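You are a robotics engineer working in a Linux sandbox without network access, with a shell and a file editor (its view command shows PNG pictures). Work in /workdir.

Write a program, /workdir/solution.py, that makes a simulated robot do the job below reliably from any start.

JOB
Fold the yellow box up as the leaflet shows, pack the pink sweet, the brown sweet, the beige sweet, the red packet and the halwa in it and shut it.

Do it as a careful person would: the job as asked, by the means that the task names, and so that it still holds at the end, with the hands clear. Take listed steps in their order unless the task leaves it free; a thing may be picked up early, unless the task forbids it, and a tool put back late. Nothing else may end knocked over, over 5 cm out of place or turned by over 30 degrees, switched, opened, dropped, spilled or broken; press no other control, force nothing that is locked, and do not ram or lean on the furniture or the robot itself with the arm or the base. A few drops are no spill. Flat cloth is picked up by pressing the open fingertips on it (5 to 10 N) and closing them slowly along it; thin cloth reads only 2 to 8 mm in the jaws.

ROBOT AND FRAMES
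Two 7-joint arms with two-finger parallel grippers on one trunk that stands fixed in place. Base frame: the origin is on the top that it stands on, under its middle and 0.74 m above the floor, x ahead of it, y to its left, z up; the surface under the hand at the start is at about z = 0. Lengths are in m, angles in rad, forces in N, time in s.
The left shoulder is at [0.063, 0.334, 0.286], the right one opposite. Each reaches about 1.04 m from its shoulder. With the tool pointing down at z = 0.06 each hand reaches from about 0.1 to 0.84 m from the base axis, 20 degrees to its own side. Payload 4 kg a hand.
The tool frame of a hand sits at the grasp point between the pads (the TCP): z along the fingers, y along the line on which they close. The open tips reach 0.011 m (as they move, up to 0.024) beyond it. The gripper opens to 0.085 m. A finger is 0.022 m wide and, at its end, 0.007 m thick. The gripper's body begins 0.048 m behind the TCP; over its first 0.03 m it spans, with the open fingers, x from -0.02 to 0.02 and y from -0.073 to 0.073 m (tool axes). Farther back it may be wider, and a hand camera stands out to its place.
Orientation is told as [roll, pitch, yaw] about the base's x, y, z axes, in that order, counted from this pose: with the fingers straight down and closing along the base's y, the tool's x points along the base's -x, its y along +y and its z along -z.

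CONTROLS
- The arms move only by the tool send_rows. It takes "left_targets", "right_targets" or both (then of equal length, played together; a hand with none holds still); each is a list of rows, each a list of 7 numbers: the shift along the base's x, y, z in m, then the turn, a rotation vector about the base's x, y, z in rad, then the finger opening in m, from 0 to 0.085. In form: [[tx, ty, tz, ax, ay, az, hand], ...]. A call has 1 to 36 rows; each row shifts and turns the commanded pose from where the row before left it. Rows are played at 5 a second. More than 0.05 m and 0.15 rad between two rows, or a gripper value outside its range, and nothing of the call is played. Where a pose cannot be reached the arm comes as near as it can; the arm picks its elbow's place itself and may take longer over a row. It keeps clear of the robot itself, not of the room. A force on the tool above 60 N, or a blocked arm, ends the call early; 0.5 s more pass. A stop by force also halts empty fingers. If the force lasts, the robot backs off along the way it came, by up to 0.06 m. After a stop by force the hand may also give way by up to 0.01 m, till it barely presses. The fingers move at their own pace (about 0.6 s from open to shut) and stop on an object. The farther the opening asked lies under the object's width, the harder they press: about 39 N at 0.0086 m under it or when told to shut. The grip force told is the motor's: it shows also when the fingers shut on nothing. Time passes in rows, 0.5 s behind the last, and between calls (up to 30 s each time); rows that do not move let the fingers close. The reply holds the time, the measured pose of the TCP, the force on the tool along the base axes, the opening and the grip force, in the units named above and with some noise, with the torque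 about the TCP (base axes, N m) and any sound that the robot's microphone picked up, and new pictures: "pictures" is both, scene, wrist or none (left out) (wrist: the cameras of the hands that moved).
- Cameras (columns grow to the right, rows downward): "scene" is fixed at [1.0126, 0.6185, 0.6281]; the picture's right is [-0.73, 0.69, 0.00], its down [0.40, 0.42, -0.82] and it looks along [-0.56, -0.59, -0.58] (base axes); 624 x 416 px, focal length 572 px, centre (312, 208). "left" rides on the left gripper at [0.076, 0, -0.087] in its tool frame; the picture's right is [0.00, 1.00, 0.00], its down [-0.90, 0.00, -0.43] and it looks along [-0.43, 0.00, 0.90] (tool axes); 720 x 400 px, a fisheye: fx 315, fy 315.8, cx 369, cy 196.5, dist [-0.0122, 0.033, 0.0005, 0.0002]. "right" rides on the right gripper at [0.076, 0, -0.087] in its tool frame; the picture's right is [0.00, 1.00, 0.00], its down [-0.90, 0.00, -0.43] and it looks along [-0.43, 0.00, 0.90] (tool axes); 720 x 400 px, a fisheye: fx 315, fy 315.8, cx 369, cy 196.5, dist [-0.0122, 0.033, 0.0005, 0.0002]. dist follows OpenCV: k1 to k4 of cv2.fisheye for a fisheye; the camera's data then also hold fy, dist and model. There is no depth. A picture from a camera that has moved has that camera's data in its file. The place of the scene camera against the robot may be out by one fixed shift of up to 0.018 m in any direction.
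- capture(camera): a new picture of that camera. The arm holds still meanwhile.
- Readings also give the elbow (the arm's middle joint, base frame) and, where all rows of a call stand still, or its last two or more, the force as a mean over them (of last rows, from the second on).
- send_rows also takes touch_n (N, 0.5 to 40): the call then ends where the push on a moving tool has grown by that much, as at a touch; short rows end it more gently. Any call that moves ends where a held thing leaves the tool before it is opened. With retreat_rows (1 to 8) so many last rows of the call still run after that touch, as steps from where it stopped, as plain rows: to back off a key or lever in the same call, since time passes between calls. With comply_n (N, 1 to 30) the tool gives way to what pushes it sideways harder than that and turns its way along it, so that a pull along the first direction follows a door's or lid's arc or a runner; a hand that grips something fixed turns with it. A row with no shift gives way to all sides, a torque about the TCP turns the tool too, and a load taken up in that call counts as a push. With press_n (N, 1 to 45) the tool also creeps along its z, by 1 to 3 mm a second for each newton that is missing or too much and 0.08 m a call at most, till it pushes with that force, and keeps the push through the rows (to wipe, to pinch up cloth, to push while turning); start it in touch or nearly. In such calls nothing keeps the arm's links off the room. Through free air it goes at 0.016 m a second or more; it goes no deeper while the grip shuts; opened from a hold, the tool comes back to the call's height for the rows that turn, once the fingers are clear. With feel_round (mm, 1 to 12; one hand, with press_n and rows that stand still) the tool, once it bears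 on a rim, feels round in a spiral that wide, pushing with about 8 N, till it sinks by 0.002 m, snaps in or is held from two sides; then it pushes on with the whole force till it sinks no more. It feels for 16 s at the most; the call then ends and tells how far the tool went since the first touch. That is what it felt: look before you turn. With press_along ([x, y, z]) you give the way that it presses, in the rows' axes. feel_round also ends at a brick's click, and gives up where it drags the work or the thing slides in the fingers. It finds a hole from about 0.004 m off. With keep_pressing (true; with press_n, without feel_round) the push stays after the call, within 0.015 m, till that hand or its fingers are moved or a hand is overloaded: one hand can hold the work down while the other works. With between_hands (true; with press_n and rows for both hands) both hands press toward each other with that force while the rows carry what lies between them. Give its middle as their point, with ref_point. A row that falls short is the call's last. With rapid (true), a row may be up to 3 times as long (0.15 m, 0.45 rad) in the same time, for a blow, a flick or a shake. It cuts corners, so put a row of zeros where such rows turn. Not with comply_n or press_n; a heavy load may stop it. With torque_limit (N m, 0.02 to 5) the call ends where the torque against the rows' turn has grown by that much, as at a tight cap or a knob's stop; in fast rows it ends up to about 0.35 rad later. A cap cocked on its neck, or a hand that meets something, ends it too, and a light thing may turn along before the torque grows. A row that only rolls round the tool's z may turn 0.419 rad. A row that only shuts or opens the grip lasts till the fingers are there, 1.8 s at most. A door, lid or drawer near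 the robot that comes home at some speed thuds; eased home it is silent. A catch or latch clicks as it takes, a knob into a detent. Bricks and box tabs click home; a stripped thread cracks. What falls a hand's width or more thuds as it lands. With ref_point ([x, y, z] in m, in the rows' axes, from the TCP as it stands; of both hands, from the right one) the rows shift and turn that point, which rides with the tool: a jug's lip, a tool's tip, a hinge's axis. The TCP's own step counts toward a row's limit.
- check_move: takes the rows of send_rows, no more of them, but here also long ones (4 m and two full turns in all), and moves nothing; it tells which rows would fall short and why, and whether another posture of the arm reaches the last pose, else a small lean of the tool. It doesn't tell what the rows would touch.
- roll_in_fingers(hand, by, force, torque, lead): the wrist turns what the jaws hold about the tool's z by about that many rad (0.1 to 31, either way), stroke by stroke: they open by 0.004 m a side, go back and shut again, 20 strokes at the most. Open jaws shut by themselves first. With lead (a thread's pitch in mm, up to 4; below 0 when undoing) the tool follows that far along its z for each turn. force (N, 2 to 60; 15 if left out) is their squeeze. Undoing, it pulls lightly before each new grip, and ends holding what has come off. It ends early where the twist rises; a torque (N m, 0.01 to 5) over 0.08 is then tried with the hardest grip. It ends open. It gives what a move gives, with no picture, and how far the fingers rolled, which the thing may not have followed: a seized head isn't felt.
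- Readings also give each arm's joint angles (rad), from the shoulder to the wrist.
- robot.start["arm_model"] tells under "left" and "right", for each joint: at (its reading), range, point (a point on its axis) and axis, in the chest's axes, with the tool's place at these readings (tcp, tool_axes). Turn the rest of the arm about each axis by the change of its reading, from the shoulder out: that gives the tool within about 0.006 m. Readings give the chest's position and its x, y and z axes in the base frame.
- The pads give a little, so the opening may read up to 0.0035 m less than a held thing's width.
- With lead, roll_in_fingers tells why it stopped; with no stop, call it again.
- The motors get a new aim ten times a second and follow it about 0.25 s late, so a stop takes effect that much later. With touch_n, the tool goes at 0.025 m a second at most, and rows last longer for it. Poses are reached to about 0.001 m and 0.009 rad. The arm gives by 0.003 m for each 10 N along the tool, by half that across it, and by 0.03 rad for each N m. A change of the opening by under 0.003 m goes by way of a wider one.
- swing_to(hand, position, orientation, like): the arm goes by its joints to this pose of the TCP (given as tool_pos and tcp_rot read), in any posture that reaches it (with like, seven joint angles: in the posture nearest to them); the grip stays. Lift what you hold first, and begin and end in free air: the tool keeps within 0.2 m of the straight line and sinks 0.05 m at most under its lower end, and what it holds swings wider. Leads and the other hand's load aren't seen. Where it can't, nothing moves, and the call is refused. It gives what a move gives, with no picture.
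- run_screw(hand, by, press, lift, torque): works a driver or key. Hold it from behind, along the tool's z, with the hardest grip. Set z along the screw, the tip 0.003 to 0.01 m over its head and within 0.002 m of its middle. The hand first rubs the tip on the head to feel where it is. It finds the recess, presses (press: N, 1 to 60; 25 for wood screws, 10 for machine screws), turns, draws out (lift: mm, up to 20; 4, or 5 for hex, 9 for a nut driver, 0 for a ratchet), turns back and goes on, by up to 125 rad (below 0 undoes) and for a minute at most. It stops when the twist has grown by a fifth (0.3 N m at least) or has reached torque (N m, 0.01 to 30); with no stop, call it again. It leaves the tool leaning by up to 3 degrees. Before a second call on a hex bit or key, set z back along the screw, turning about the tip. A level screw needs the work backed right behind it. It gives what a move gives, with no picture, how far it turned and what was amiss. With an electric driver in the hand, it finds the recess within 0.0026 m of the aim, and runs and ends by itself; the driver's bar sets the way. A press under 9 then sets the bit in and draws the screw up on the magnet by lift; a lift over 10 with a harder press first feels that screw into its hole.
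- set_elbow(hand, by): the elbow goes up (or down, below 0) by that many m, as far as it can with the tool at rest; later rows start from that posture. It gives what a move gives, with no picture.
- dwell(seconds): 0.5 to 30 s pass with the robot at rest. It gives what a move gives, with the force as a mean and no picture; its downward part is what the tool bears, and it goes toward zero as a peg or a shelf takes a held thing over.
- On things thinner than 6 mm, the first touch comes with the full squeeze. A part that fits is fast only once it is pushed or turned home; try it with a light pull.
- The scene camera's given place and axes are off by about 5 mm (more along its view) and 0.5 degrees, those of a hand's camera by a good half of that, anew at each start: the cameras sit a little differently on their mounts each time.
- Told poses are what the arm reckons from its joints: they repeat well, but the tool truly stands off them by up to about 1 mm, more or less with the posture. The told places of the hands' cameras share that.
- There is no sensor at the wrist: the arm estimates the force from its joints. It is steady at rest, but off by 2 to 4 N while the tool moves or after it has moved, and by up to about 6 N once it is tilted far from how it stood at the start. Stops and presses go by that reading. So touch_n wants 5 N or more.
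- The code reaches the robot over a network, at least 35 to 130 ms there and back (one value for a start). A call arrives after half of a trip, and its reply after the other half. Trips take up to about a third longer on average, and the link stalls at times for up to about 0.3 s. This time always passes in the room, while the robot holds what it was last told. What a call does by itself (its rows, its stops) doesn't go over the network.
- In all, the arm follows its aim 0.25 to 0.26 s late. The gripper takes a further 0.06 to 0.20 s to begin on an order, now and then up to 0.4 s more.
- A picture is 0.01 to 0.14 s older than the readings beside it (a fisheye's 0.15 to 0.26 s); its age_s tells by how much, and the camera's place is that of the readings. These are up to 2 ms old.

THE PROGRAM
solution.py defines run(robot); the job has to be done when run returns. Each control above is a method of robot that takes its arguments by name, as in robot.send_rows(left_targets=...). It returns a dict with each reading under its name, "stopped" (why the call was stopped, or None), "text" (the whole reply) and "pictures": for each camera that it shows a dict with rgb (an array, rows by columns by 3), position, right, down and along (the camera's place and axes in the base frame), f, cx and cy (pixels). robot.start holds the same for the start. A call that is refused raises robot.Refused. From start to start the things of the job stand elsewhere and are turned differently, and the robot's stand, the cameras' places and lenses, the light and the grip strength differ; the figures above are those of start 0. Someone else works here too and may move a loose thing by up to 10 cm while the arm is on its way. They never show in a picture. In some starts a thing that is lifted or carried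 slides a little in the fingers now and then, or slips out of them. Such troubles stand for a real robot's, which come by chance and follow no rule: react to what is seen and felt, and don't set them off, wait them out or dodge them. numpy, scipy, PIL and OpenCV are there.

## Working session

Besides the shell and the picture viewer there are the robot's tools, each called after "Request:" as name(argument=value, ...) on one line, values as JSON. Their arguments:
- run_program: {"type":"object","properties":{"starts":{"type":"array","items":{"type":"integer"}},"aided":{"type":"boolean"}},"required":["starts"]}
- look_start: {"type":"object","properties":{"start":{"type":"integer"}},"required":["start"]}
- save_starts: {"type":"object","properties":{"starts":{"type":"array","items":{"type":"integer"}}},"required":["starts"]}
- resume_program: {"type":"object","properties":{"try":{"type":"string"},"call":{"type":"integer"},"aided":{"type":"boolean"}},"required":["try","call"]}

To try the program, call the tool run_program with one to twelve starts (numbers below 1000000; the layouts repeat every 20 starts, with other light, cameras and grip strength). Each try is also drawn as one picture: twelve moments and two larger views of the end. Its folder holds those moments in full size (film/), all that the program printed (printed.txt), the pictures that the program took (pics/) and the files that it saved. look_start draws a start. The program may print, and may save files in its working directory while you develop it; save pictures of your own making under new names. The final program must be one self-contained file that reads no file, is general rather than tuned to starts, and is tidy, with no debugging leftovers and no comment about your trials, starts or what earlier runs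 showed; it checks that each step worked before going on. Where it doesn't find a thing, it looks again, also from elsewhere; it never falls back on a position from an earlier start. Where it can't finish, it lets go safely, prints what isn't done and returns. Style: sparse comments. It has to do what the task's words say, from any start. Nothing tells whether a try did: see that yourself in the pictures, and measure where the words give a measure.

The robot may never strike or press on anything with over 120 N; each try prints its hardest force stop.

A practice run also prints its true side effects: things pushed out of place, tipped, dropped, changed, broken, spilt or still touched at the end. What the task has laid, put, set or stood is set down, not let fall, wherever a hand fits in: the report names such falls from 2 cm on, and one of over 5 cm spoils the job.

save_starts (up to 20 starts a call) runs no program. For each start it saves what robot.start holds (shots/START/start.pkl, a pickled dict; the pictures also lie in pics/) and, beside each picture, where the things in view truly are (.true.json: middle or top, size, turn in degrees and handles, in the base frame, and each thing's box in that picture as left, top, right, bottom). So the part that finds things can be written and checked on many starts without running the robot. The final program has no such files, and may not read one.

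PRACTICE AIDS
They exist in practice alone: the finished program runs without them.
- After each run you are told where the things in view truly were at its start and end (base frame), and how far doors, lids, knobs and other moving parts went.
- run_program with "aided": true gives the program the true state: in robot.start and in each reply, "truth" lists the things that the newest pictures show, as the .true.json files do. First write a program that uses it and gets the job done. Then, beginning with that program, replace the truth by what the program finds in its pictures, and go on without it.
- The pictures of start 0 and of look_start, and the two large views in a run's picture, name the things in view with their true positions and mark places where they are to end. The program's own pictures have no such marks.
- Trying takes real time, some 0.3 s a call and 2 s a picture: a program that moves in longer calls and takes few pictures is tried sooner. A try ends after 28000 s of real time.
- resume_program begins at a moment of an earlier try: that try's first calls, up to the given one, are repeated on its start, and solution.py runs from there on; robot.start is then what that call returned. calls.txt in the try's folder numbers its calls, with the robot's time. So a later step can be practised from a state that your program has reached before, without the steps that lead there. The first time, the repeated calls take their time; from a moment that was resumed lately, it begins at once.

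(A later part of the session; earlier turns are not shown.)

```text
truly, at the start (base frame, m): yellow box middle [0.551, 0.004, 0.002], turned -151.0 degrees; sweet middle [0.476, 0.461, 0.014], turned -76.0 degrees; yellow box inside top [0.552, 0.003, 0.003], turned -151.0 degrees; sweet middle [0.498, 0.368, 0.014], turned -76.0 degrees; sweet middle [0.52, 0.276, 0.013], turned -76.0 degrees; red packet middle [0.429, 0.303, 0.014], turned -76.0 degrees; halwa middle [0.406, 0.401, 0.015], turned -166.0 degrees; sweet box leaflet middle [0.259, -0.05, 0.133], turned 97.0 degrees; sweet tray middle [0.456, 0.361, 0.005], turned -166.0 degrees; yellow box right front ear middle [0.393, 0.041, 0.002], turned to -0.0 degrees (shut 90.0, open 0.0); yellow box right side middle [0.445, -0.054, 0.002], turned to 0.0 degrees (shut 90.0, open 0.0); yellow box front wall middle [0.5, 0.097, 0.002], turned to -0.0 degrees (shut 90.0, open 0.0); yellow box wall top middle [0.487, 0.121, 0.002], turned to -0.0 degrees (shut 90.0, open 0.0); yellow box inner wall middle [0.474, 0.145, 0.002], turned to -0.0 degrees (shut 90.0, open 0.0); yellow box right back ear middle [0.496, -0.146, 0.002], turned to 0.0 degrees (shut 90.0, open 0.0); yellow box back wall middle [0.601, -0.089, 0.002], turned to -0.0 degrees (shut 90.0, open 0.0)
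truly, at the end (base frame, m): yellow box inside top [0.576, -0.035, 0.003], turned -180.0 degrees; yellow box wall top middle [0.575, 0.045, 0.05], turned to 85.6 degrees (shut 90.0, open 0.0); yellow box front wall middle [0.575, 0.048, 0.026], turned to 89.4 degrees (shut 90.0, open 0.0); yellow box lid flap middle [0.576, 0.037, 0.028], turned to 86.5 degrees (shut 90.0, open 0.0); yellow box inner wall middle [0.575, 0.041, 0.026], turned to 93.5 degrees (shut 90.0, open 0.0); yellow box lid middle [0.576, -0.041, 0.049], turned to 93.1 degrees (shut 90.0, open 0.0); yellow box back wall middle [0.576, -0.116, 0.026], turned to 87.4 degrees (shut 90.0, open 0.0); yellow box left back ear middle [0.645, -0.112, 0.026], turned to 89.4 degrees (shut 90.0, open 0.0); yellow box right side middle [0.479, -0.034, 0.026], turned to 89.3 degrees (shut 90.0, open 0.0); yellow box left lid wing middle [0.666, -0.038, 0.03], turned to 95.7 degrees (shut 90.0, open 0.0); yellow box left side middle [0.672, -0.034, 0.026], turned to 89.3 degrees (shut 90.0, open 0.0); sweet box leaflet middle [0.259, -0.05, 0.133], turned 97.0 degrees; sweet tray middle [0.456, 0.361, 0.005], turned -166.0 degrees
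truly, parts that move: yellow box right front ear turns from 90 (shut) to 0 (open) degrees: -0 at the start, -68.3 to 143.6 on the way, 89.6 at the end; yellow box right side turns from 90 (shut) to 0 (open) degrees: 0 at the start, 0 to 157.7 on the way, 89.3 at the end; yellow box front wall turns from 90 (shut) to 0 (open) degrees: -0 at the start, -0.3 to 90.6 on the way, 89.4 at the end; yellow box wall top turns from 90 (shut) to 0 (open) degrees: -0 at the start, -0 to 91.2 on the way, 85.6 at the end; yellow box inner wall turns from 90 (shut) to 0 (open) degrees: -0 at the start, -0.3 to 141.6 on the way, 93.5 at the end; yellow box right back ear turns from 90 (shut) to 0 (open) degrees: 0 at the start, -68.3 to 143.7 on the way, 89.4 at the end; yellow box back wall turns from 90 (shut) to 0 (open) degrees: -0 at the start, -0.2 to 89.8 on the way, 87.4 at the end; yellow box right lid wing turns from 90 (shut) to 0 (open) degrees: 0 at the start, 0 to 160.1 on the way, 93 at the end
The box is folded, packed and shut.

start 73: the program ran to its end; ended at 643 s after 316 calls; force stops 0; side effects: none; picture: runs/043_start73/film.png
truly, at the start (base frame, m): yellow box middle [0.564, 0.013, 0.002], turned 152.0 degrees; sweet middle [0.621, 0.271, 0.014], turned -179.0 degrees; yellow box inside top [0.563, 0.011, 0.003], turned 152.0 degrees; sweet middle [0.526, 0.27, 0.014], turned -179.0 degrees; sweet middle [0.431, 0.269, 0.013], turned -179.0 degrees; red packet middle [0.478, 0.351, 0.014], turned -179.0 degrees; halwa middle [0.578, 0.353, 0.015], turned 91.0 degrees; sweet tray middle [0.528, 0.312, 0.005], turned 91.0 degrees; sweet box leaflet middle [0.248, -0.042, 0.133], turned 75.0 degrees; yellow box right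 back ear middle [0.408, -0.023, 0.002], turned to 0.0 degrees (shut 90.0, open 0.0); yellow box right front ear middle [0.509, 0.165, 0.002], turned to -0.0 degrees (shut 90.0, open 0.0); yellow box right side middle [0.458, 0.07, 0.002], turned to 0.0 degrees (shut 90.0, open 0.0); yellow box right lid wing middle [0.367, -0.119, 0.002], turned to 0.0 degrees (shut 90.0, open 0.0); yellow box back wall middle [0.514, -0.08, 0.002], turned to -0.0 degrees (shut 90.0, open 0.0); yellow box inner wall middle [0.64, 0.154, 0.002], turned to 0.0 degrees (shut 90.0, open 0.0); yellow box lid middle [0.466, -0.169, 0.002], turned to 0.0 degrees (shut 90.0, open 0.0)
truly, at the end (base frame, m): yellow box middle [0.574, -0.047, 0.002], turned -179.0 degrees; yellow box inside top [0.574, -0.048, 0.003], turned -179.0 degrees; yellow box wall top middle [0.573, 0.032, 0.05], turned to 84.0 degrees (shut 90.0, open 0.0); yellow box front wall middle [0.573, 0.035, 0.026], turned to 89.4 degrees (shut 90.0, open 0.0); yellow box lid flap middle [0.574, 0.024, 0.029], turned to 86.3 degrees (shut 90.0, open 0.0); yellow box inner wall middle [0.574, 0.028, 0.027], turned to 95.4 degrees (shut 90.0, open 0.0); yellow box lid middle [0.574, -0.054, 0.049], turned to 93.0 degrees (shut 90.0, open 0.0); yellow box back wall middle [0.575, -0.129, 0.026], turned to 87.4 degrees (shut 90.0, open 0.0); yellow box left back ear middle [0.645, -0.124, 0.026], turned to 89.4 degrees (shut 90.0, open 0.0); yellow box right lid wing middle [0.484, -0.052, 0.03], turned to 95.6 degrees (shut 90.0, open 0.0); yellow box right side middle [0.477, -0.048, 0.026], turned to 89.3 degrees (shut 90.0, open 0.0); yellow box left lid wing middle [0.665, -0.05, 0.03], turned to 95.5 degrees (shut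 90.0, open 0.0); yellow box left side middle [0.671, -0.046, 0.026], turned to 89.3 degrees (shut 90.0, open 0.0); sweet tray middle [0.528, 0.312, 0.005], turned 91.0 degrees; sweet box leaflet middle [0.248, -0.042, 0.133], turned 75.0 degrees
truly, parts that move: yellow box right back ear turns from 90 (shut) to 0 (open) degrees: 0 at the start, -60.6 to 139.9 on the way, 89.4 at the end; yellow box right front ear turns from 90 (shut) to 0 (open) degrees: -0 at the start, -60.6 to 145.4 on the way, 89.6 at the end; yellow box right side turns from 90 (shut) to 0 (open) degrees: 0 at the start, 0 to 155.3 on the way, 89.3 at the end; yellow box right lid wing turns from 90 (shut) to 0 (open) degrees: 0 at the start, 0 to 163.5 on the way, 95.6 at the end; yellow box back wall turns from 90 (shut) to 0 (open) degrees: -0 at the start, -0.5 to 90.5 on the way, 87.4 at the end; yellow box inner wall turns from 90 (shut) to 0 (open) degrees: 0 at the start, -0.4 to 145.7 on the way, 95.4 at the end; yellow box lid turns from 90 (shut) to 0 (open) degrees: 0 at the start, -0.2 to 93 on the way, 93 at the end; yellow box left lid wing turns from 90 (shut) to 0 (open) degrees: 0 at the start, 0 to 163.3 on the way, 95.5 at the end
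The box is folded, packed and shut.

start 77: the program ran to its end; ended at 647 s after 310 calls; force stops 0; side effects: none; picture: runs/043_start77/film.png
truly, at the start (base frame, m): yellow box middle [0.597, -0.001, 0.002], turned 173.0 degrees; sweet middle [0.47, 0.512, 0.014], turned -27.0 degrees; yellow box inside top [0.597, -0.003, 0.003], turned 173.0 degrees; sweet middle [0.555, 0.469, 0.014], turned -27.0 degrees; sweet middle [0.64, 0.426, 0.013], turned -27.0 degrees; red packet middle [0.56, 0.375, 0.014], turned -27.0 degrees; halwa middle [0.471, 0.419, 0.015], turned -117.0 degrees; sweet box leaflet middle [0.263, 0.019, 0.133], turned 86.0 degrees; sweet tray middle [0.533, 0.433, 0.005], turned -117.0 degrees; yellow box right side middle [0.478, 0.014, 0.002], turned to 0.0 degrees (shut 90.0, open 0.0); yellow box right back ear middle [0.465, -0.091, 0.002], turned to 0.0 degrees (shut 90.0, open 0.0); yellow box right front ear middle [0.491, 0.12, 0.002], turned to -0.0 degrees (shut 90.0, open 0.0); yellow box right lid wing middle [0.462, -0.195, 0.002], turned to 0.0 degrees (shut 90.0, open 0.0); yellow box back wall middle [0.584, -0.106, 0.002], turned to -0.0 degrees (shut 90.0, open 0.0); yellow box front wall middle [0.61, 0.104, 0.002], turned to -0.0 degrees (shut 90.0, open 0.0); yellow box wall top middle [0.614, 0.131, 0.002], turned to -0.0 degrees (shut 90.0, open 0.0)
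truly, at the end (base frame, m): yellow box inside top [0.577, -0.039, 0.003], turned 179.0 degrees; yellow box wall top middle [0.578, 0.042, 0.05], turned to 85.7 degrees (shut 90.0, open 0.0); yellow box front wall middle [0.578, 0.045, 0.026], turned to 89.4 degrees (shut 90.0, open 0.0); yellow box inner wall middle [0.578, 0.038, 0.026], turned to 93.5 degrees (shut 90.0, open 0.0); yellow box lid flap middle [0.578, 0.033, 0.025], turned to 85.6 degrees (shut 90.0, open 0.0); yellow box lid middle [0.577, -0.044, 0.047], turned to 94.1 degrees (shut 90.0, open 0.0); yellow box back wall middle [0.577, -0.12, 0.026], turned to 87.5 degrees (shut 90.0, open 0.0); yellow box left back ear middle [0.646, -0.116, 0.026], turned to 89.4 degrees (shut 90.0, open 0.0); yellow box right side middle [0.481, -0.036, 0.026], turned to 89.5 degrees (shut 90.0, open 0.0); yellow box left lid wing middle [0.667, -0.042, 0.029], turned to 97.4 degrees (shut 90.0, open 0.0); yellow box left side middle [0.674, -0.038, 0.026], turned to 89.5 degrees (shut 90.0, open 0.0); sweet box leaflet middle [0.263, 0.019, 0.133], turned 86.0 degrees; sweet tray middle [0.533, 0.433, 0.005], turned -117.0 degrees
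truly, parts that move: yellow box right side turns from 90 (shut) to 0 (open) degrees: 0 at the start, 0 to 154.5 on the way, 89.5 at the end; yellow box right back ear turns from 90 (shut) to 0 (open) degrees: 0 at the start, -57.9 to 145.8 on the way, 89.4 at the end; yellow box right front ear turns from 90 (shut) to 0 (open) degrees: -0 at the start, -57.9 to 145 on the way, 89.6 at the end; yellow box right lid wing turns from 90 (shut) to 0 (open) degrees: 0 at the start, 0 to 158.8 on the way, 92.2 at the end; yellow box back wall turns from 90 (shut) to 0 (open) degrees: -0 at the start, -0.1 to 89.9 on the way, 87.5 at the end; yellow box front wall turns from 90 (shut) to 0 (open) degrees: -0 at the start, -0.3 to 91.2 on the way, 89.4 at the end; yellow box wall top turns from 90 (shut) to 0 (open) degrees: -0 at the start, -0 to 91.3 on the way, 85.7 at the end; yellow box lid turns from 90 (shut) to 0 (open) degrees: 0 at the start, -0.1 to 94.1 on the way, 94.1 at the end
The box is folded, packed and shut.

start 63: the program ran to its end; ended at 640 s after 308 calls; force stops 0; side effects: none; picture: runs/043_start63/film.png
truly, at the start (base frame, m): yellow box middle [0.54, -0.046, 0.002], turned 171.0 degrees; sweet middle [0.517, 0.307, 0.014], turned 154.0 degrees; yellow box inside top [0.54, -0.047, 0.003], turned 171.0 degrees; sweet middle [0.432, 0.348, 0.014], turned 154.0 degrees; sweet middle [0.347, 0.39, 0.013], turned 154.0 degrees; red packet middle [0.426, 0.443, 0.014], turned 154.0 degrees; halwa middle [0.516, 0.399, 0.015], turned 64.0 degrees; sweet tray middle [0.453, 0.385, 0.005], turned 64.0 degrees; sweet box leaflet middle [0.196, -0.007, 0.133], turned 89.0 degrees; yellow box right side middle [0.421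, -0.026, 0.002], turned to 0.0 degrees (shut 90.0, open 0.0); yellow box right front ear middle [0.439, 0.08, 0.002], turned to -0.0 degrees (shut 90.0, open 0.0); yellow box right back ear middle [0.404, -0.13, 0.002], turned to 0.0 degrees (shut 90.0, open 0.0); yellow box front wall middle [0.558, 0.059, 0.002], turned to -0.0 degrees (shut 90.0, open 0.0); yellow box back wall middle [0.523, -0.15, 0.002], turned to -0.0 degrees (shut 90.0, open 0.0); yellow box wall top middle [0.562, 0.086, 0.002], turned to -0.0 degrees (shut 90.0, open 0.0); yellow box inner wall middle [0.567, 0.112, 0.002], turned to -0.0 degrees (shut 90.0, open 0.0)
truly, at the end (base frame, m): yellow box inside top [0.577, -0.038, 0.003], turned -180.0 degrees; yellow box wall top middle [0.576, 0.043, 0.05], turned to 85.1 degrees (shut 90.0, open 0.0); yellow box front wall middle [0.576, 0.046, 0.026], turned to 89.4 degrees (shut 90.0, open 0.0); yellow box lid flap middle [0.576, 0.034, 0.029], turned to 86.6 degrees (shut 90.0, open 0.0); yellow box inner wall middle [0.576, 0.039, 0.027], turned to 94.1 degrees (shut 90.0, open 0.0); yellow box lid middle [0.577, -0.043, 0.049], turned to 93.0 degrees (shut 90.0, open 0.0); yellow box back wall middle [0.577, -0.119, 0.026], turned to 87.4 degrees (shut 90.0, open 0.0); yellow box left back ear middle [0.647, -0.114, 0.026], turned to 89.4 degrees (shut 90.0, open 0.0); yellow box right lid wing middle [0.486, -0.041, 0.03], turned to 94.1 degrees (shut 90.0, open 0.0); yellow box right side middle [0.48, -0.036, 0.026], turned to 89.3 degrees (shut 90.0, open 0.0); yellow box left lid wing middle [0.667, -0.04, 0.031], turned to 95.9 degrees (shut 90.0, open 0.0); yellow box left side middle [0.673, -0.036, 0.026], turned to 89.3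 degrees (shut 90.0, open 0.0); sweet tray middle [0.453, 0.385, 0.005], turned 64.0 degrees; sweet box leaflet middle [0.196, -0.007, 0.133], turned 89.0 degrees
truly, parts that move: yellow box right side turns from 90 (shut) to 0 (open) degrees: 0 at the start, 0 to 155.4 on the way, 89.3 at the end; yellow box right front ear turns from 90 (shut) to 0 (open) degrees: -0 at the start, -60.8 to 147.3 on the way, 89.6 at the end; yellow box right back ear turns from 90 (shut) to 0 (open) degrees: 0 at the start, -60.8 to 144.6 on the way, 89.4 at the end; yellow box front wall turns from 90 (shut) to 0 (open) degrees: -0 at the start, -0.3 to 90.7 on the way, 89.4 at the end; yellow box back wall turns from 90 (shut) to 0 (open) degrees: -0 at the start, -0.7 to 90.1 on the way, 87.4 at the end; yellow box wall top turns from 90 (shut) to 0 (open) degrees: -0 at the start, -0 to 91 on the way, 85.1 at the end; yellow box inner wall turns from 90 (shut) to 0 (open) degrees: -0 at the start, -0.4 to 145.1 on the way, 94.1 at the end; yellow box lid turns from 90 (shut) to 0 (open) degrees: 0 at the start, -0.2 to 93 on the way, 93 at the end
The box is folded, packed and shut.

start 65: the program ran to its end; ended at 658 s after 303 calls; force stops 0; side effects: none; picture: runs/043_start65/film.png
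truly, at the start (base frame, m): yellow box middle [0.546, -0.129, 0.002], turned 171.0 degrees; sweet middle [0.453, 0.347, 0.014], turned -25.0 degrees; yellow box inside top [0.545, -0.13, 0.003], turned 171.0 degrees; sweet middle [0.539, 0.307, 0.014], turned -25.0 degrees; sweet middle [0.626, 0.268, 0.013], turned -25.0 degrees; red packet middle [0.548, 0.213, 0.014], turned -25.0 degrees; halwa middle [0.457, 0.255, 0.015], turned -115.0 degrees; sweet box leaflet middle [0.285, -0.135, 0.133], turned 87.0 degrees; yellow box right side middle [0.427, -0.109, 0.002], turned to 0.0 degrees (shut 90.0, open 0.0); yellow box right back ear middle [0.41, -0.213, 0.002], turned to 0.0 degrees (shut 90.0, open 0.0); yellow box right front ear middle [0.444, -0.003, 0.002], turned to -0.0 degrees (shut 90.0, open 0.0); yellow box back wall middle [0.528, -0.233, 0.002], turned to -0.0 degrees (shut 90.0, open 0.0); yellow box front wall middle [0.563, -0.024, 0.002], turned to -0.0 degrees (shut 90.0, open 0.0); yellow box wall top middle [0.567, 0.003, 0.002], turned to -0.0 degrees (shut 90.0, open 0.0); yellow box inner wall middle [0.571, 0.029, 0.002], turned to 0.0 degrees (shut 90.0, open 0.0); yellow box right lid wing middle [0.403, -0.317, 0.002], turned to 0.0 degrees (shut 90.0, open 0.0)
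truly, at the end (base frame, m): yellow box inside top [0.577, -0.043, 0.003], turned 180.0 degrees; yellow box wall top middle [0.577, 0.037, 0.05], turned to 84.6 degrees (shut 90.0, open 0.0); yellow box front wall middle [0.577, 0.04, 0.026], turned to 89.4 degrees (shut 90.0, open 0.0); yellow box lid flap middle [0.577, 0.029, 0.029], turned to 86.4 degrees (shut 90.0, open 0.0); yellow box inner wall middle [0.577, 0.033, 0.027], turned to 94.7 degrees (shut 90.0, open 0.0); yellow box back wall middle [0.577, -0.124, 0.026], turned to 87.4 degrees (shut 90.0, open 0.0); yellow box lid middle [0.577, -0.049, 0.049], turned to 93.1 degrees (shut 90.0, open 0.0); yellow box left back ear middle [0.647, -0.12, 0.026], turned to 89.4 degrees (shut 90.0, open 0.0); yellow box right side middle [0.48, -0.041, 0.026], turned to 89.3 degrees (shut 90.0, open 0.0); yellow box left lid wing middle [0.667, -0.046, 0.03], turned to 95.4 degrees (shut 90.0, open 0.0); yellow box left side middle [0.674, -0.042, 0.026], turned to 89.3 degrees (shut 90.0, open 0.0); sweet tray middle [0.519, 0.27, 0.005], turned -115.0 degrees; sweet box leaflet middle [0.285, -0.135, 0.133], turned 87.0 degrees
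truly, parts that move: yellow box right side turns from 90 (shut) to 0 (open) degrees: 0 at the start, 0 to 154.7 on the way, 89.3 at the end; yellow box right back ear turns from 90 (shut) to 0 (open) degrees: 0 at the start, -58.5 to 143.5 on the way, 89.4 at the end; yellow box right front ear turns from 90 (shut) to 0 (open) degrees: -0 at the start, -58.5 to 143.5 on the way, 89.6 at the end; yellow box back wall turns from 90 (shut) to 0 (open) degrees: -0 at the start, -0.1 to 88.9 on the way, 87.4 at the end; yellow box front wall turns from 90 (shut) to 0 (open) degrees: -0 at the start, -0.3 to 91.4 on the way, 89.4 at the end; yellow box wall top turns from 90 (shut) to 0 (open) degrees: -0 at the start, -0 to 91.1 on the way, 84.6 at the end; yellow box inner wall turns from 90 (shut) to 0 (open) degrees: 0 at the start, -0.5 to 142.7 on the way, 94.7 at the end; yellow box right lid wing turns from 90 (shut) to 0 (open) degrees: 0 at the start, 0 to 162.5 on the way, 94.1 at the end
The box is folded, packed and shut.

start 69: the program ran to its end; ended at 683 s after 338 calls; force stops 0; side effects: none; picture: runs/043_start69/film.png
truly, at the start (base frame, m): yellow box middle [0.543, -0.017, 0.002], turned -147.0 degrees; sweet middle [0.425, 0.342, 0.014], turned 73.0 degrees; yellow box inside top [0.544, -0.018, 0.003], turned -147.0 degrees; sweet middle [0.453, 0.432, 0.014], turned 73.0 degrees; sweet middle [0.481, 0.523, 0.013], turned 73.0 degrees; red packet middle [0.546, 0.453, 0.014], turned 73.0 degrees; halwa middle [0.516, 0.358, 0.015], turned -17.0 degrees; sweet box leaflet middle [0.221, 0.001, 0.133], turned 84.0 degrees; yellow box right front ear middle [0.383, 0.006, 0.002], turned to -0.0 degrees (shut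 90.0, open 0.0); yellow box wall top middle [0.47, 0.094, 0.002], turned to -0.0 degrees (shut 90.0, open 0.0); yellow box inner wall middle [0.455, 0.117, 0.002], turned to -0.0 degrees (shut 90.0, open 0.0); yellow box front wall middle [0.485, 0.071, 0.002], turned to -0.0 degrees (shut 90.0, open 0.0); sweet tray middle [0.493, 0.417, 0.005], turned -17.0 degrees; yellow box right side middle [0.442, -0.083, 0.002], turned to -0.0 degrees (shut 90.0, open 0.0); yellow box left front ear middle [0.584, 0.139, 0.002], turned to -0.0 degrees (shut 90.0, open 0.0); yellow box right back ear middle [0.5, -0.171, 0.002], turned to 0.0 degrees (shut 90.0, open 0.0)
truly, at the end (base frame, m): yellow box inside top [0.579, -0.045, 0.003], turned -180.0 degrees; yellow box wall top middle [0.579, 0.035, 0.05], turned to 84.6 degrees (shut 90.0, open 0.0); yellow box front wall middle [0.579, 0.038, 0.026], turned to 89.4 degrees (shut 90.0, open 0.0); yellow box inner wall middle [0.579, 0.031, 0.027], turned to 94.5 degrees (shut 90.0, open 0.0); yellow box lid flap middle [0.579, 0.027, 0.028], turned to 86.3 degrees (shut 90.0, open 0.0); yellow box back wall middle [0.579, -0.126, 0.026], turned to 87.4 degrees (shut 90.0, open 0.0); yellow box lid middle [0.579, -0.051, 0.049], turned to 93.3 degrees (shut 90.0, open 0.0); yellow box left back ear middle [0.649, -0.122, 0.026], turned to 89.4 degrees (shut 90.0, open 0.0); yellow box right lid wing middle [0.488, -0.048, 0.03], turned to 93.6 degrees (shut 90.0, open 0.0); yellow box right side middle [0.482, -0.044, 0.026], turned to 89.3 degrees (shut 90.0, open 0.0); yellow box left lid wing middle [0.669, -0.048, 0.03], turned to 94.5 degrees (shut 90.0, open 0.0); yellow box left side middle [0.676, -0.043,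 0.026], turned to 89.3 degrees (shut 90.0, open 0.0); sweet box leaflet middle [0.221, 0.001, 0.133], turned 84.0 degrees; sweet tray middle [0.493, 0.417, 0.005], turned -17.0 degrees
truly, parts that move: yellow box right front ear turns from 90 (shut) to 0 (open) degrees: -0 at the start, -56.7 to 143.2 on the way, 89.6 at the end; yellow box wall top turns from 90 (shut) to 0 (open) degrees: -0 at the start, -0 to 90.7 on the way, 84.6 at the end; yellow box inner wall turns from 90 (shut) to 0 (open) degrees: -0 at the start, -0.3 to 144.3 on the way, 94.5 at the end; yellow box front wall turns from 90 (shut) to 0 (open) degrees: -0 at the start, -0.3 to 91.7 on the way, 89.4 at the end; yellow box right side turns from 90 (shut) to 0 (open) degrees: -0 at the start, -0 to 154.1 on the way, 89.3 at the end; yellow box left front ear turns from 90 (shut) to 0 (open) degrees: -0 at the start, -70 to 143.5 on the way, 89.6 at the end; yellow box right back ear turns from 90 (shut) to 0 (open) degrees: 0 at the start, -56.7 to 146.1 on the way, 89.4 at the end; yellow box right lid wing turns from 90 (shut) to 0 (open) degrees: 0 at the start, 0 to 162.9 on the way, 93.6 at the end
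The box is folded, packed and shut.
```

```bash
cd /workdir && ls && wc -l core.py model.py sight.py things.py dev.py deveyes.py fold.py lid.py pack.py && cat lg.sh && cat build.sh
```

```text
build.sh
core.py
dev.py
deveyes.py
exp.py
exp_007.py
exp_008.py
exp_013.py
eyes_true.py
fitc.py
fold.py
itemdata.py
lg.sh
lib0.py
lid.py
mock.py
model.py
old
pack.py
pics
runs
shape.py
sheet.py
shots
sight.py
solution.py
start0
t_aw.py
t_bat.py
t_c.py
t_cal.py
t_fol.py
t_h.py
t_held.py
t_it.py
t_reach.py
t_rep.py
things.py
tools.py
v
  225 core.py
  105 model.py
  153 sight.py
   83 things.py
   58 dev.py
   44 deveyes.py
  347 fold.py
  179 lid.py
  206 pack.py
 1400 total
# compact log view: lg.sh run [from-pattern] [width]
sed -n "/${2:-.}/,\$p" runs/$1/log.txt | sed -E 's/ +/ /g; s/\[ /[/g; s/ w0\.0//g; s/; the commanded pose.*//; s/stopped in row/STOP/' | cut -c1-${3:-170}
cat core.py model.py sight.py things.py dev.py deveyes.py fold.py lid.py pack.py $EXP > solution.py && python3 mock.py ${1:-3}
```

```bash
cd /workdir && cat lid.py pack.py
```

```text
def ray(angle):
    return Z * np.sin(rad(angle)) - Y * np.cos(rad(angle))


def lid_hinge(wall):
    return np.array([0, -FRONT_Y, HINGE_Z]) + WALL * ray(wall)


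def corner(box, point, force=(0, 0, 0)):
    return pressing('right', box.tool(point, SLANT, x=-0.011), box.axes @ force)


def on_lid(box, wall, lid, radius, force=(0, 0, 0)):
    normal = -ray(wall + lid + 90)
    pose = against(box.tool(lid_hinge(wall) + radius * ray(wall + lid) + normal * CARD / 2, SLANT), box.axes @ normal)
    return pressing('right', pose, box.axes @ force)


def at_root(box, wall, force=0):
    point = lid_hinge(wall) + [0, -0.0015, np.interp(wall, [30, 60], [0.009, 0.003])]
    return corner(box, point, -force * ray(wall) + min(3, wall / 3) * ray(wall + 90))


def back_off(box):
    return [at_root(box, wall) for wall in (85, 70, 55, 40, 25)] + [corner(box, [0, -0.17, 0.03])]


def slope_of(box):
    return box.angle['back wall'] + box.angle['lid']


def crease_lid(arms, eyes, box):
    """Creases the flap only so far that its spring will hold the lid, and the wings till they stand by themselves."""
    def pin(x, force):
        hold(arms, 'left', box, (x, -0.185), attitude(-90, -8, 28), force)

    crease = Crease('right', box, (0, LID_END), -Y, TUCK, attitude(-270))
    arms.go('right', box.tool([-0.01, -0.31, 0.17], ALONG))
    pin(0, [0, -11, -45])
    inspect(arms, eyes, box, 'right', -0.31)
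    for attempt in until_bent(box, 'flap', 45):
        with suppress(Snagged):
            pin(0, [0, -11, -45])
            arms.go('right', box.tool([0, -0.34, 0.1], crease.axes))
            lift(arms, crease, box.angle['flap'], 16 + attempt)
            fold_over(arms, crease, 97 + 3 * attempt, 7, 4)
        inspect(arms, eyes, box, 'right', -0.31, {'flap': 59})
    for side, name in SIDES.items():
        panel, crease = name + ' wing', Crease('right', box, (side * WING_X, -0.222), side * X, TUCK, ALONG)
        for attempt in until_bent(box, panel, 91):
            with suppress(Snagged):
                pin(-side * 0.045, [side * 11, 0, -45])
                arms.go('right', box.tool([side * 0.15, -0.28, 0.09], ALONG))
                lift(arms, crease, box.angle[panel], 15 + attempt)
                fold_over(arms, crease, 155 - 2 * side + 5 * attempt, 12, 6)
            inspect(arms, eyes, box, 'right', -0.29, {panel: 96})


def hold_front(arms, box, force):
    top = box.tool([0, 0.087, 0.0495], LEFT_HOLD)
    arms.go('left', *arms.over('left', top.shifted(Z * 0.004), 0.08), *between(top, pressing('left', top, box.axes @ force), 0.008))
    return top


def lift_lid(arms, box):
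    """Takes the standing flap between the fingers and swings the lid up by it."""
    flap = box.angle['flap']

    def pinch(lid, opening, off=0.0):
        point = lid_hinge(0) + LID * ray(lid) + (0.035 + off) * ray(lid + flap)
        return Pose(box.world(point), box.axes @ attitude(-180, 0, lid + flap - 90), opening)
    arms.go('right', pinch(0, 0.03, 0.05), pinch(0, 0.03), pinch(0, 0.03), pinch(0, 0))
    peek('pinched')
    arms.go('right', *[pinch(a, 0) for a in range(4, 57, 4)])
    peek('lifted')
    arms.go('right', pinch(40, 0), pinch(28, 0), pinch(24, 0.04), pinch(24, 0.04), pinch(24, 0.04, 0.04))


def lever_back(arms, box):
    """Stands the lid up, then lifts the back wall by a push at the lid's root."""
    hinge = lid_hinge(0)
    arms.go('right', corner(box, [0, -0.33, 0.13]), corner(box, [0, -0.33, 0.015]),
            *[corner(box, hinge + 0.138 * ray(a)) for a in range(6, 91, 6)])
    arms.go('right', corner(box, hinge + [0, -0.002, 0.02]), at_root(box, 0), step=0.02)
    arms.go('right', *[at_root(box, 0, force) for force in (5, 10, 13, 13)],
            *[at_root(box, wall, np.interp(wall, [25, 65], [13, 3])) for wall in range(4, 69, 4)])
    peek('back 68')
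    arms.go('right', on_lid(box, 75, 50, 0.011), on_lid(box, 85, 50, 0.01), step=0.005)
    arms.robot.dwell(seconds=4)
    peek('back up')
    arms.go('right', *back_off(box)[1:])


def raise_back(arms, eyes, box):
    for _ in until_bent(box, 'back wall', 25):
        with suppress(Snagged):
            hold_front(arms, box, [0, -7, -35])
            if slope_of(box) < 10:
                lift_lid(arms, box)
            lever_back(arms, box)
        inspect(arms, eyes, box, 'left', 0.06, {'back wall': 42, 'lid': 43}, 0.2)


def lean_back(arms, eyes, box):
    """The right hand leans the back wall home, and pins the box by its top edge so that the left one is free."""
    for _ in attempts(3, 'the back wall does not come upright'):
        top = hold_front(arms, box, [0, -5, -25])
        arms.go('right', *back_off(box)[-1:], on_lid(box, 20, 30, 0.014), on_lid(box, 35, 35, 0.012))
        arms.go('right', on_lid(box, 50, 42, 0.012), on_lid(box, 70, 50, 0.011, 2 * ray(210)),
                on_lid(box, 90, 55, 0.008, 4 * ray(235)), step=0.005)
        arms.go('right', on_lid(box, 90, 65, 0.0, [0, 8, -18]), step=0.004)
        peek('firm')
        arms.go('left', top, top.shifted(box.axes @ [0, 0.01, 0.006]), top.shifted(box.axes @ [0, 0.05, 0.02]), step=0.012)
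        inspect(arms, eyes, box, 'left', 0.13, {'back wall': 89, 'lid': 66})
        if box.angle['back wall'] > 76 and slope_of(box) > 140:
            return
        arms.go('right', *back_off(box), step=0.012)


def lid_top(wall, slope, clear=0.0):
    return (lid_hinge(wall) + (LID - 0.022) * ray(slope) - (CARD / 2 + clear) * ray(slope + 90))[1:]


def on_flap(box, wall, slope, flap, push=0.0, clear=0.0):
    """One left finger on the lid and the other on the flap."""
    outer = lid_hinge(wall) + LID * ray(slope) + 0.022 * ray(slope + flap) - (CARD / 2 + clear) * ray(slope + flap + 90)
    return fork(box, 0, lid_top(wall, slope, clear), outer[1:], [0, -push, -push / 2])


def bend_flap(arms, eyes, box):
    """Bends the flap square to the lid; gives the way by which the left hand came."""
    lean_back(arms, eyes, box)
    stance = box.angle['back wall'], slope_of(box), box.angle['flap']
    near = on_flap(box, *stance, clear=0.012)
    way = [near.shifted(box.axes @ [0, 0.06, 0.03]), near.shifted(box.axes @ [0, 0.005, 0.02]), near]
    arms.go('left', *way)
    arms.go('left', on_flap(box, *stance), on_flap(box, 86, 158, 88, 2), step=0.004)
    return way


def turn_flap_in(arms, eyes, box):
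    """With the back wall up, the flap is folded in beside the wings; then the lid may spring open for packing."""
    way = bend_flap(arms, eyes, box)
    arms.robot.dwell(seconds=1)
    peek('square')
    arms.go('left', way[-1], *way[::-1], box.tool([0, 0.14, 0.17], ALONG))
    arms.go('right', *back_off(box), step=0.012)
    inspect(arms, eyes, box, 'left', 0.08, {'back wall': 45, 'lid': 44}, 0.2)
    if slope_of(box) > 110:
        raise Failed('the lid does not spring open')


def shut(arms, eyes, box):
    def lower(slope, lean, opening):
        return fork(box, 0, lid_top(89, slope), lid_top(89, slope) + opening * ray(180 + lean)[1:], -2 * Z)

    for attempt in attempts(4, 'the lid does not stay shut'):
        ajar = slope_of(box) < 168
        if ajar:
            bend_flap(arms, eyes, box)
            arms.go('left', on_flap(box, 87, 160, 108, 4), step=0.004)
            peek('bent')
            arms.go('left', on_flap(box, 87, 164, 108, 4), on_flap(box, 87, 168, 108, 4), step=0.004)
            peek('tucked')
            arms.go('left', lower(169, 25, 0.034), lower(170, 5, 0.034), step=0.004)
            arms.go('left', lower(174, 0, 0.034), step=0.004)
        else:
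            arms.go('left', lower(160, 0, 0.02))
        arms.go('left', lower(177, 0, 0.02), lower(180, 0, 0.001), step=0.004)
        arms.robot.dwell(seconds=2)
        peek('shut')
        arms.move(0.012, left=[lower(160, 0, 0.001), box.tool([0, 0.13, 0.13], ALONG)], right=back_off(box) if ajar else None)
        arms.robot.dwell(seconds=5)
        box.angle.update({'back wall': 45, 'lid': 47})
        inspect(arms, eyes, box, 'left', 0.13, {'back wall': 89, 'lid': 90, 'flap': 88})
        if slope_of(box) > 176.5 - attempt:
            break


OVERVIEWS = [(0.48, 0.3), (0.45, 0.48), (0.55, 0.12), (0.55, -0.02), (0.38, 0.36), (0.58, 0.4), (0.4, 0.62)]
GRIPS = [(0.022, 0), (0.007, 0), (0.007, 0.014), (0.007, -0.014)]
GRIP_HEIGHT, CARRY_Z = 0.0085, 0.072


def astride(item, height, opening, along=0.0):
    """The left fingers on both sides of a thing, leaning toward their camera."""
    return in_reach('left', item.tool([0, along, height], attitude(-90, 0, 12), opening))


class Packer:
    def __init__(self, arms, eyes, box):
        self.arms, self.eyes, self.box, self.seen = arms, eyes, box, {}

    def place(self, name):
        return Frame(*self.box.world([*ITEMS[name].place, 0])[:2], self.box.yaw, CARD)

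    def is_in(self, item):
        return bool(np.all(np.abs(self.box.local(item.origin)[:2]) < [0.078, 0.06]))

    def is_placed(self, name):
        item, place = self.seen[name], self.place(name)
        askew = name != 'halwa' and abs(wrap(2 * (item.yaw - place.yaw))) > rad(14)
        return np.all(np.abs(place.local(item.origin)) < 0.006) and not askew

    def facing(self, name, item):
        """Turns a thing's frame so that the wrist keeps clear of the shoulder, or near the box of the lid."""
        out = item.origin - SHOULDER['left']
        best = self.box.yaw if self.box.local(item.origin)[1] < 0.14 else np.arctan2(out[1], out[0]) - rad(70)
        return Frame(*item.origin[:2], best if name == 'halwa' else best + wrap(2 * (item.yaw - best)) / 2, item.origin[2])

    def travel(self, pose):
        here = self.arms.aim['left']
        height = np.clip(max(pose.tip()[2], here.tip()[2]), CARRY_Z, 0.15)
        far = np.linalg.norm((pose.tip() - here.tip())[:2]) > 0.03
        self.arms.go('left', *[in_reach('left', end.above(height)) for end in (here, pose) if far], pose)

    def look(self):
        self.arms.trim('left')
        return self.eyes.look('left')

    def look_at_box(self):
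        sight, before = self.look(), self.box.state()
        self.eyes.follow(self.box, [sight], {}, (None, NEARBY))
        if np.all(np.abs(self.box.state() - before)[:3] < [0.006, 0.006, 0.05]):
            self.box.adopt(before)
        return sight

    def search(self, name):
        for x, y in OVERVIEWS:
            self.travel(in_reach('left', Pose([x, y, 0.28], attitude(-90), 0.085)))
            sight = self.look()
            for other in ITEMS:
                if other not in self.seen:
                    item = spot(sight, other, np.array([x, y, TRAY_Z]), 0.25)
                    if item:
                        self.seen[other] = self.facing(other, item)
            if name in self.seen:
                return
        raise Failed(f'the {name} is nowhere to be seen')

    def confirm(self, name, view, span, trusted):
        """Looks at a thing again from close by, where glare may hide it; tells whether it lies where it lay."""
        self.travel(view)
        item, sight = self.seen[name], self.look()
        now = spot(sight, name, item.origin, span)
        if now:
            self.seen[name] = now = self.facing(name, now)
            return np.linalg.norm(now.origin - item.origin) < 0.012 and abs(now.yaw - item.yaw) < 0.5
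        faint = spot(sight, name, item.origin, 0.006, True, [item.origin[2]])
        if not (trusted or (faint and np.linalg.norm(faint.origin - item.origin) < 0.008)):
            del self.seen[name]
        return name in self.seen

    def holds(self, name):
        return self.arms.reply['left_grasp_force'] > 2 and abs(self.arms.width('left') - ITEMS[name].width) < 0.005

    def let_go(self, opening):
        here = self.arms.aim['left']
        opened = Pose(here.tip() - here.axes[:, 2] * tip_length(opening), here.axes, opening)
        self.arms.go('left', opened, opened, opened.shifted(Z * 0.02), in_reach('left', opened.above(0.1)))

    def reach_down(self, name, opening, along):
        """Tells whether the fingers got down beside a thing without meeting anything."""
        self.arms.go('left', astride(self.seen[name], 0.03, opening, along))
        return not self.arms.go('left', astride(self.seen[name], GRIP_HEIGHT, opening, along), step=0.005, touch_n=9)

    def grip(self, name, along):
        for squeeze in (0.0016, 0.0026):
            self.arms.go('left', *[astride(self.seen[name], GRIP_HEIGHT, ITEMS[name].width - squeeze, along)] * 3)
            log('   grip', name, self.arms.width('left'), self.arms.reply['left_grasp_force'])
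            if self.holds(name):
                return True
        return False

    def put_in(self, name, along):
        """Carries the thing in, allowing for a slide in the fingers or a moved box; tells whether it stayed in the grip."""
        arms, grip, place = self.arms, self.arms.aim['left'].opening, self.place(name)
        del self.seen[name]
        way = in_reach('left', arms.aim['left'].above(CARRY_Z)), astride(place, CARRY_Z - CARD, grip, along)
        if not arms.go('left', *way, step=0.03, again=-1) and self.holds(name):
            sight, under = self.look_at_box(), CARRY_Z - GRIP_HEIGHT
            held = spot(sight, name, place.world(Z * (under - CARD)), 0.025, True, [under])
            slid = place.local(held.origin)[1] + 0.002 if held else 0
            log('   shift', round(slid * 1000, 1))
            along -= slid * (abs(slid) > 0.006)
            self.seen[name] = place = self.place(name)
            arms.go('left', astride(place, CARRY_Z - CARD, grip, along), again=-1)
            arms.go('left', astride(place, GRIP_HEIGHT - 0.001, grip, along), step=0.005, touch_n=7, again=-1)
        kept = self.holds(name)
        self.let_go(ITEMS[name].width + 0.006)
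        return kept

    def pack(self, name, set_down=False):
        bumps = regrips = 0
        for attempt in attempts(14, f'the {name} cannot be put in the box'):
            found_again = name not in self.seen and attempt > 0
            if name not in self.seen:
                self.search(name)
            inside = self.is_in(self.seen[name])
            room, along = GRIPS[1 + bumps % 3 if inside else bumps % 4]
            opening = min(0.085, ITEMS[name].width + room)
            if not self.confirm(name, astride(self.seen[name], 0.096, opening), 0.12, found_again):
                continue
            if (set_down and self.is_placed(name)) or (inside and regrips > 3):
                return
            if not self.confirm(name, astride(self.seen[name], 0.046, opening, along), 0.04, found_again):
                continue
            down = self.reach_down(name, opening, along)
            if down and self.grip(name, along):
                set_down = self.put_in(name, along)
            else:
                self.let_go(opening)
                if not inside:
                    del self.seen[name]
            bumps += not down
            regrips += inside


def pack_all(arms, eyes, box):
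    packer = Packer(arms, eyes, box)
    for name in ITEMS:
        packer.pack(name)
    packer.travel(astride(box, 0.15, 0.085, 0.015))
    sight = packer.look_at_box()
    for name in ITEMS:
        item = spot(sight, name, packer.seen[name].origin, 0.012, True)
        if not (item and packer.is_in(item) and item.origin[2] < 0.01):
            packer.pack(name, set_down=True)


def get_ready(arms, eyes, box):
    ready, posture = Pose([0.5, 0.2, 0.27], attitude(-90), 0), [0.2, 0.5, 0, 1.5, 0, 1.2, -1.2]
    arms.move(left=[arms.aim['left'].opened(0)], right=[Pose([0.52, -0.2, 0.26], attitude(-180), 0)])
    try:
        arms.swing('left', ready, posture)
    except arms.robot.Refused:
        arms.go('left', Pose([0.5, 0.3, 0.33], attitude(-45), 0))
        arms.swing('left', ready, posture)


def withdraw(arms):
    """Sets down whatever is held, and takes both hands up out of the way."""
    for hand in HANDS:
        arms.resync(hand)
        width = arms.width(hand)
        with suppress(Snagged):
            if arms.reply[hand + '_grasp_force'] > 2 and width > 0.002:
                if width > 0.036:
                    low = arms.aim[hand].shifted(Z * (GRIP_HEIGHT - arms.aim[hand].tip()[2]))
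                    arms.go(hand, low, step=0.005, touch_n=7, again=-1)
                arms.go(hand, *[arms.aim[hand].opened(min(0.085, width + 0.015))] * 2)
            arms.go(hand, *arms.rise(hand, 0.2))


def perform(step, arms, eyes, box):
    for _ in attempts(3, 'the hands keep running into something'):
        with suppress(Snagged):
            return step(arms, eyes, box)
        log('SNAGGED', step.__name__)
        withdraw(arms)
        arms.go('right', box.tool([0, -0.25, 0.2], ALONG))
        inspect(arms, eyes, box, 'left', 0.08, {panel: box.angle[panel] for panel in ('back wall', 'lid')}, 0.2)


STEPS = [('getting ready', get_ready), ('placing the blank', place_blank), ('raising the sides', raise_sides),
         ('turning the ears in', turn_ears_in), ('rolling the front wall', fold_front), ('sliding the box to the tray', carry),
         ('creasing the lid', crease_lid), ('raising the back wall', raise_back), ('turning the flap in', turn_flap_in),
         ('packing', pack_all), ('shutting the lid', shut)]


def run(robot):
    arms, eyes, box = Arms(robot), Eyes(robot), Box()
    for i, (_, step) in enumerate(STEPS):
        try:
            perform(step, arms, eyes, box)
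        except (Failed, Snagged, robot.Refused) as trouble:
            log('FAILED', trouble)
            print(f'Stopped: {trouble}. Not done:', ', '.join(name for name, _ in STEPS[i:]))
            break
    else:
        print('The box is folded, packed and shut.')
    withdraw(arms)
    log('real', time.time() - T0)
```

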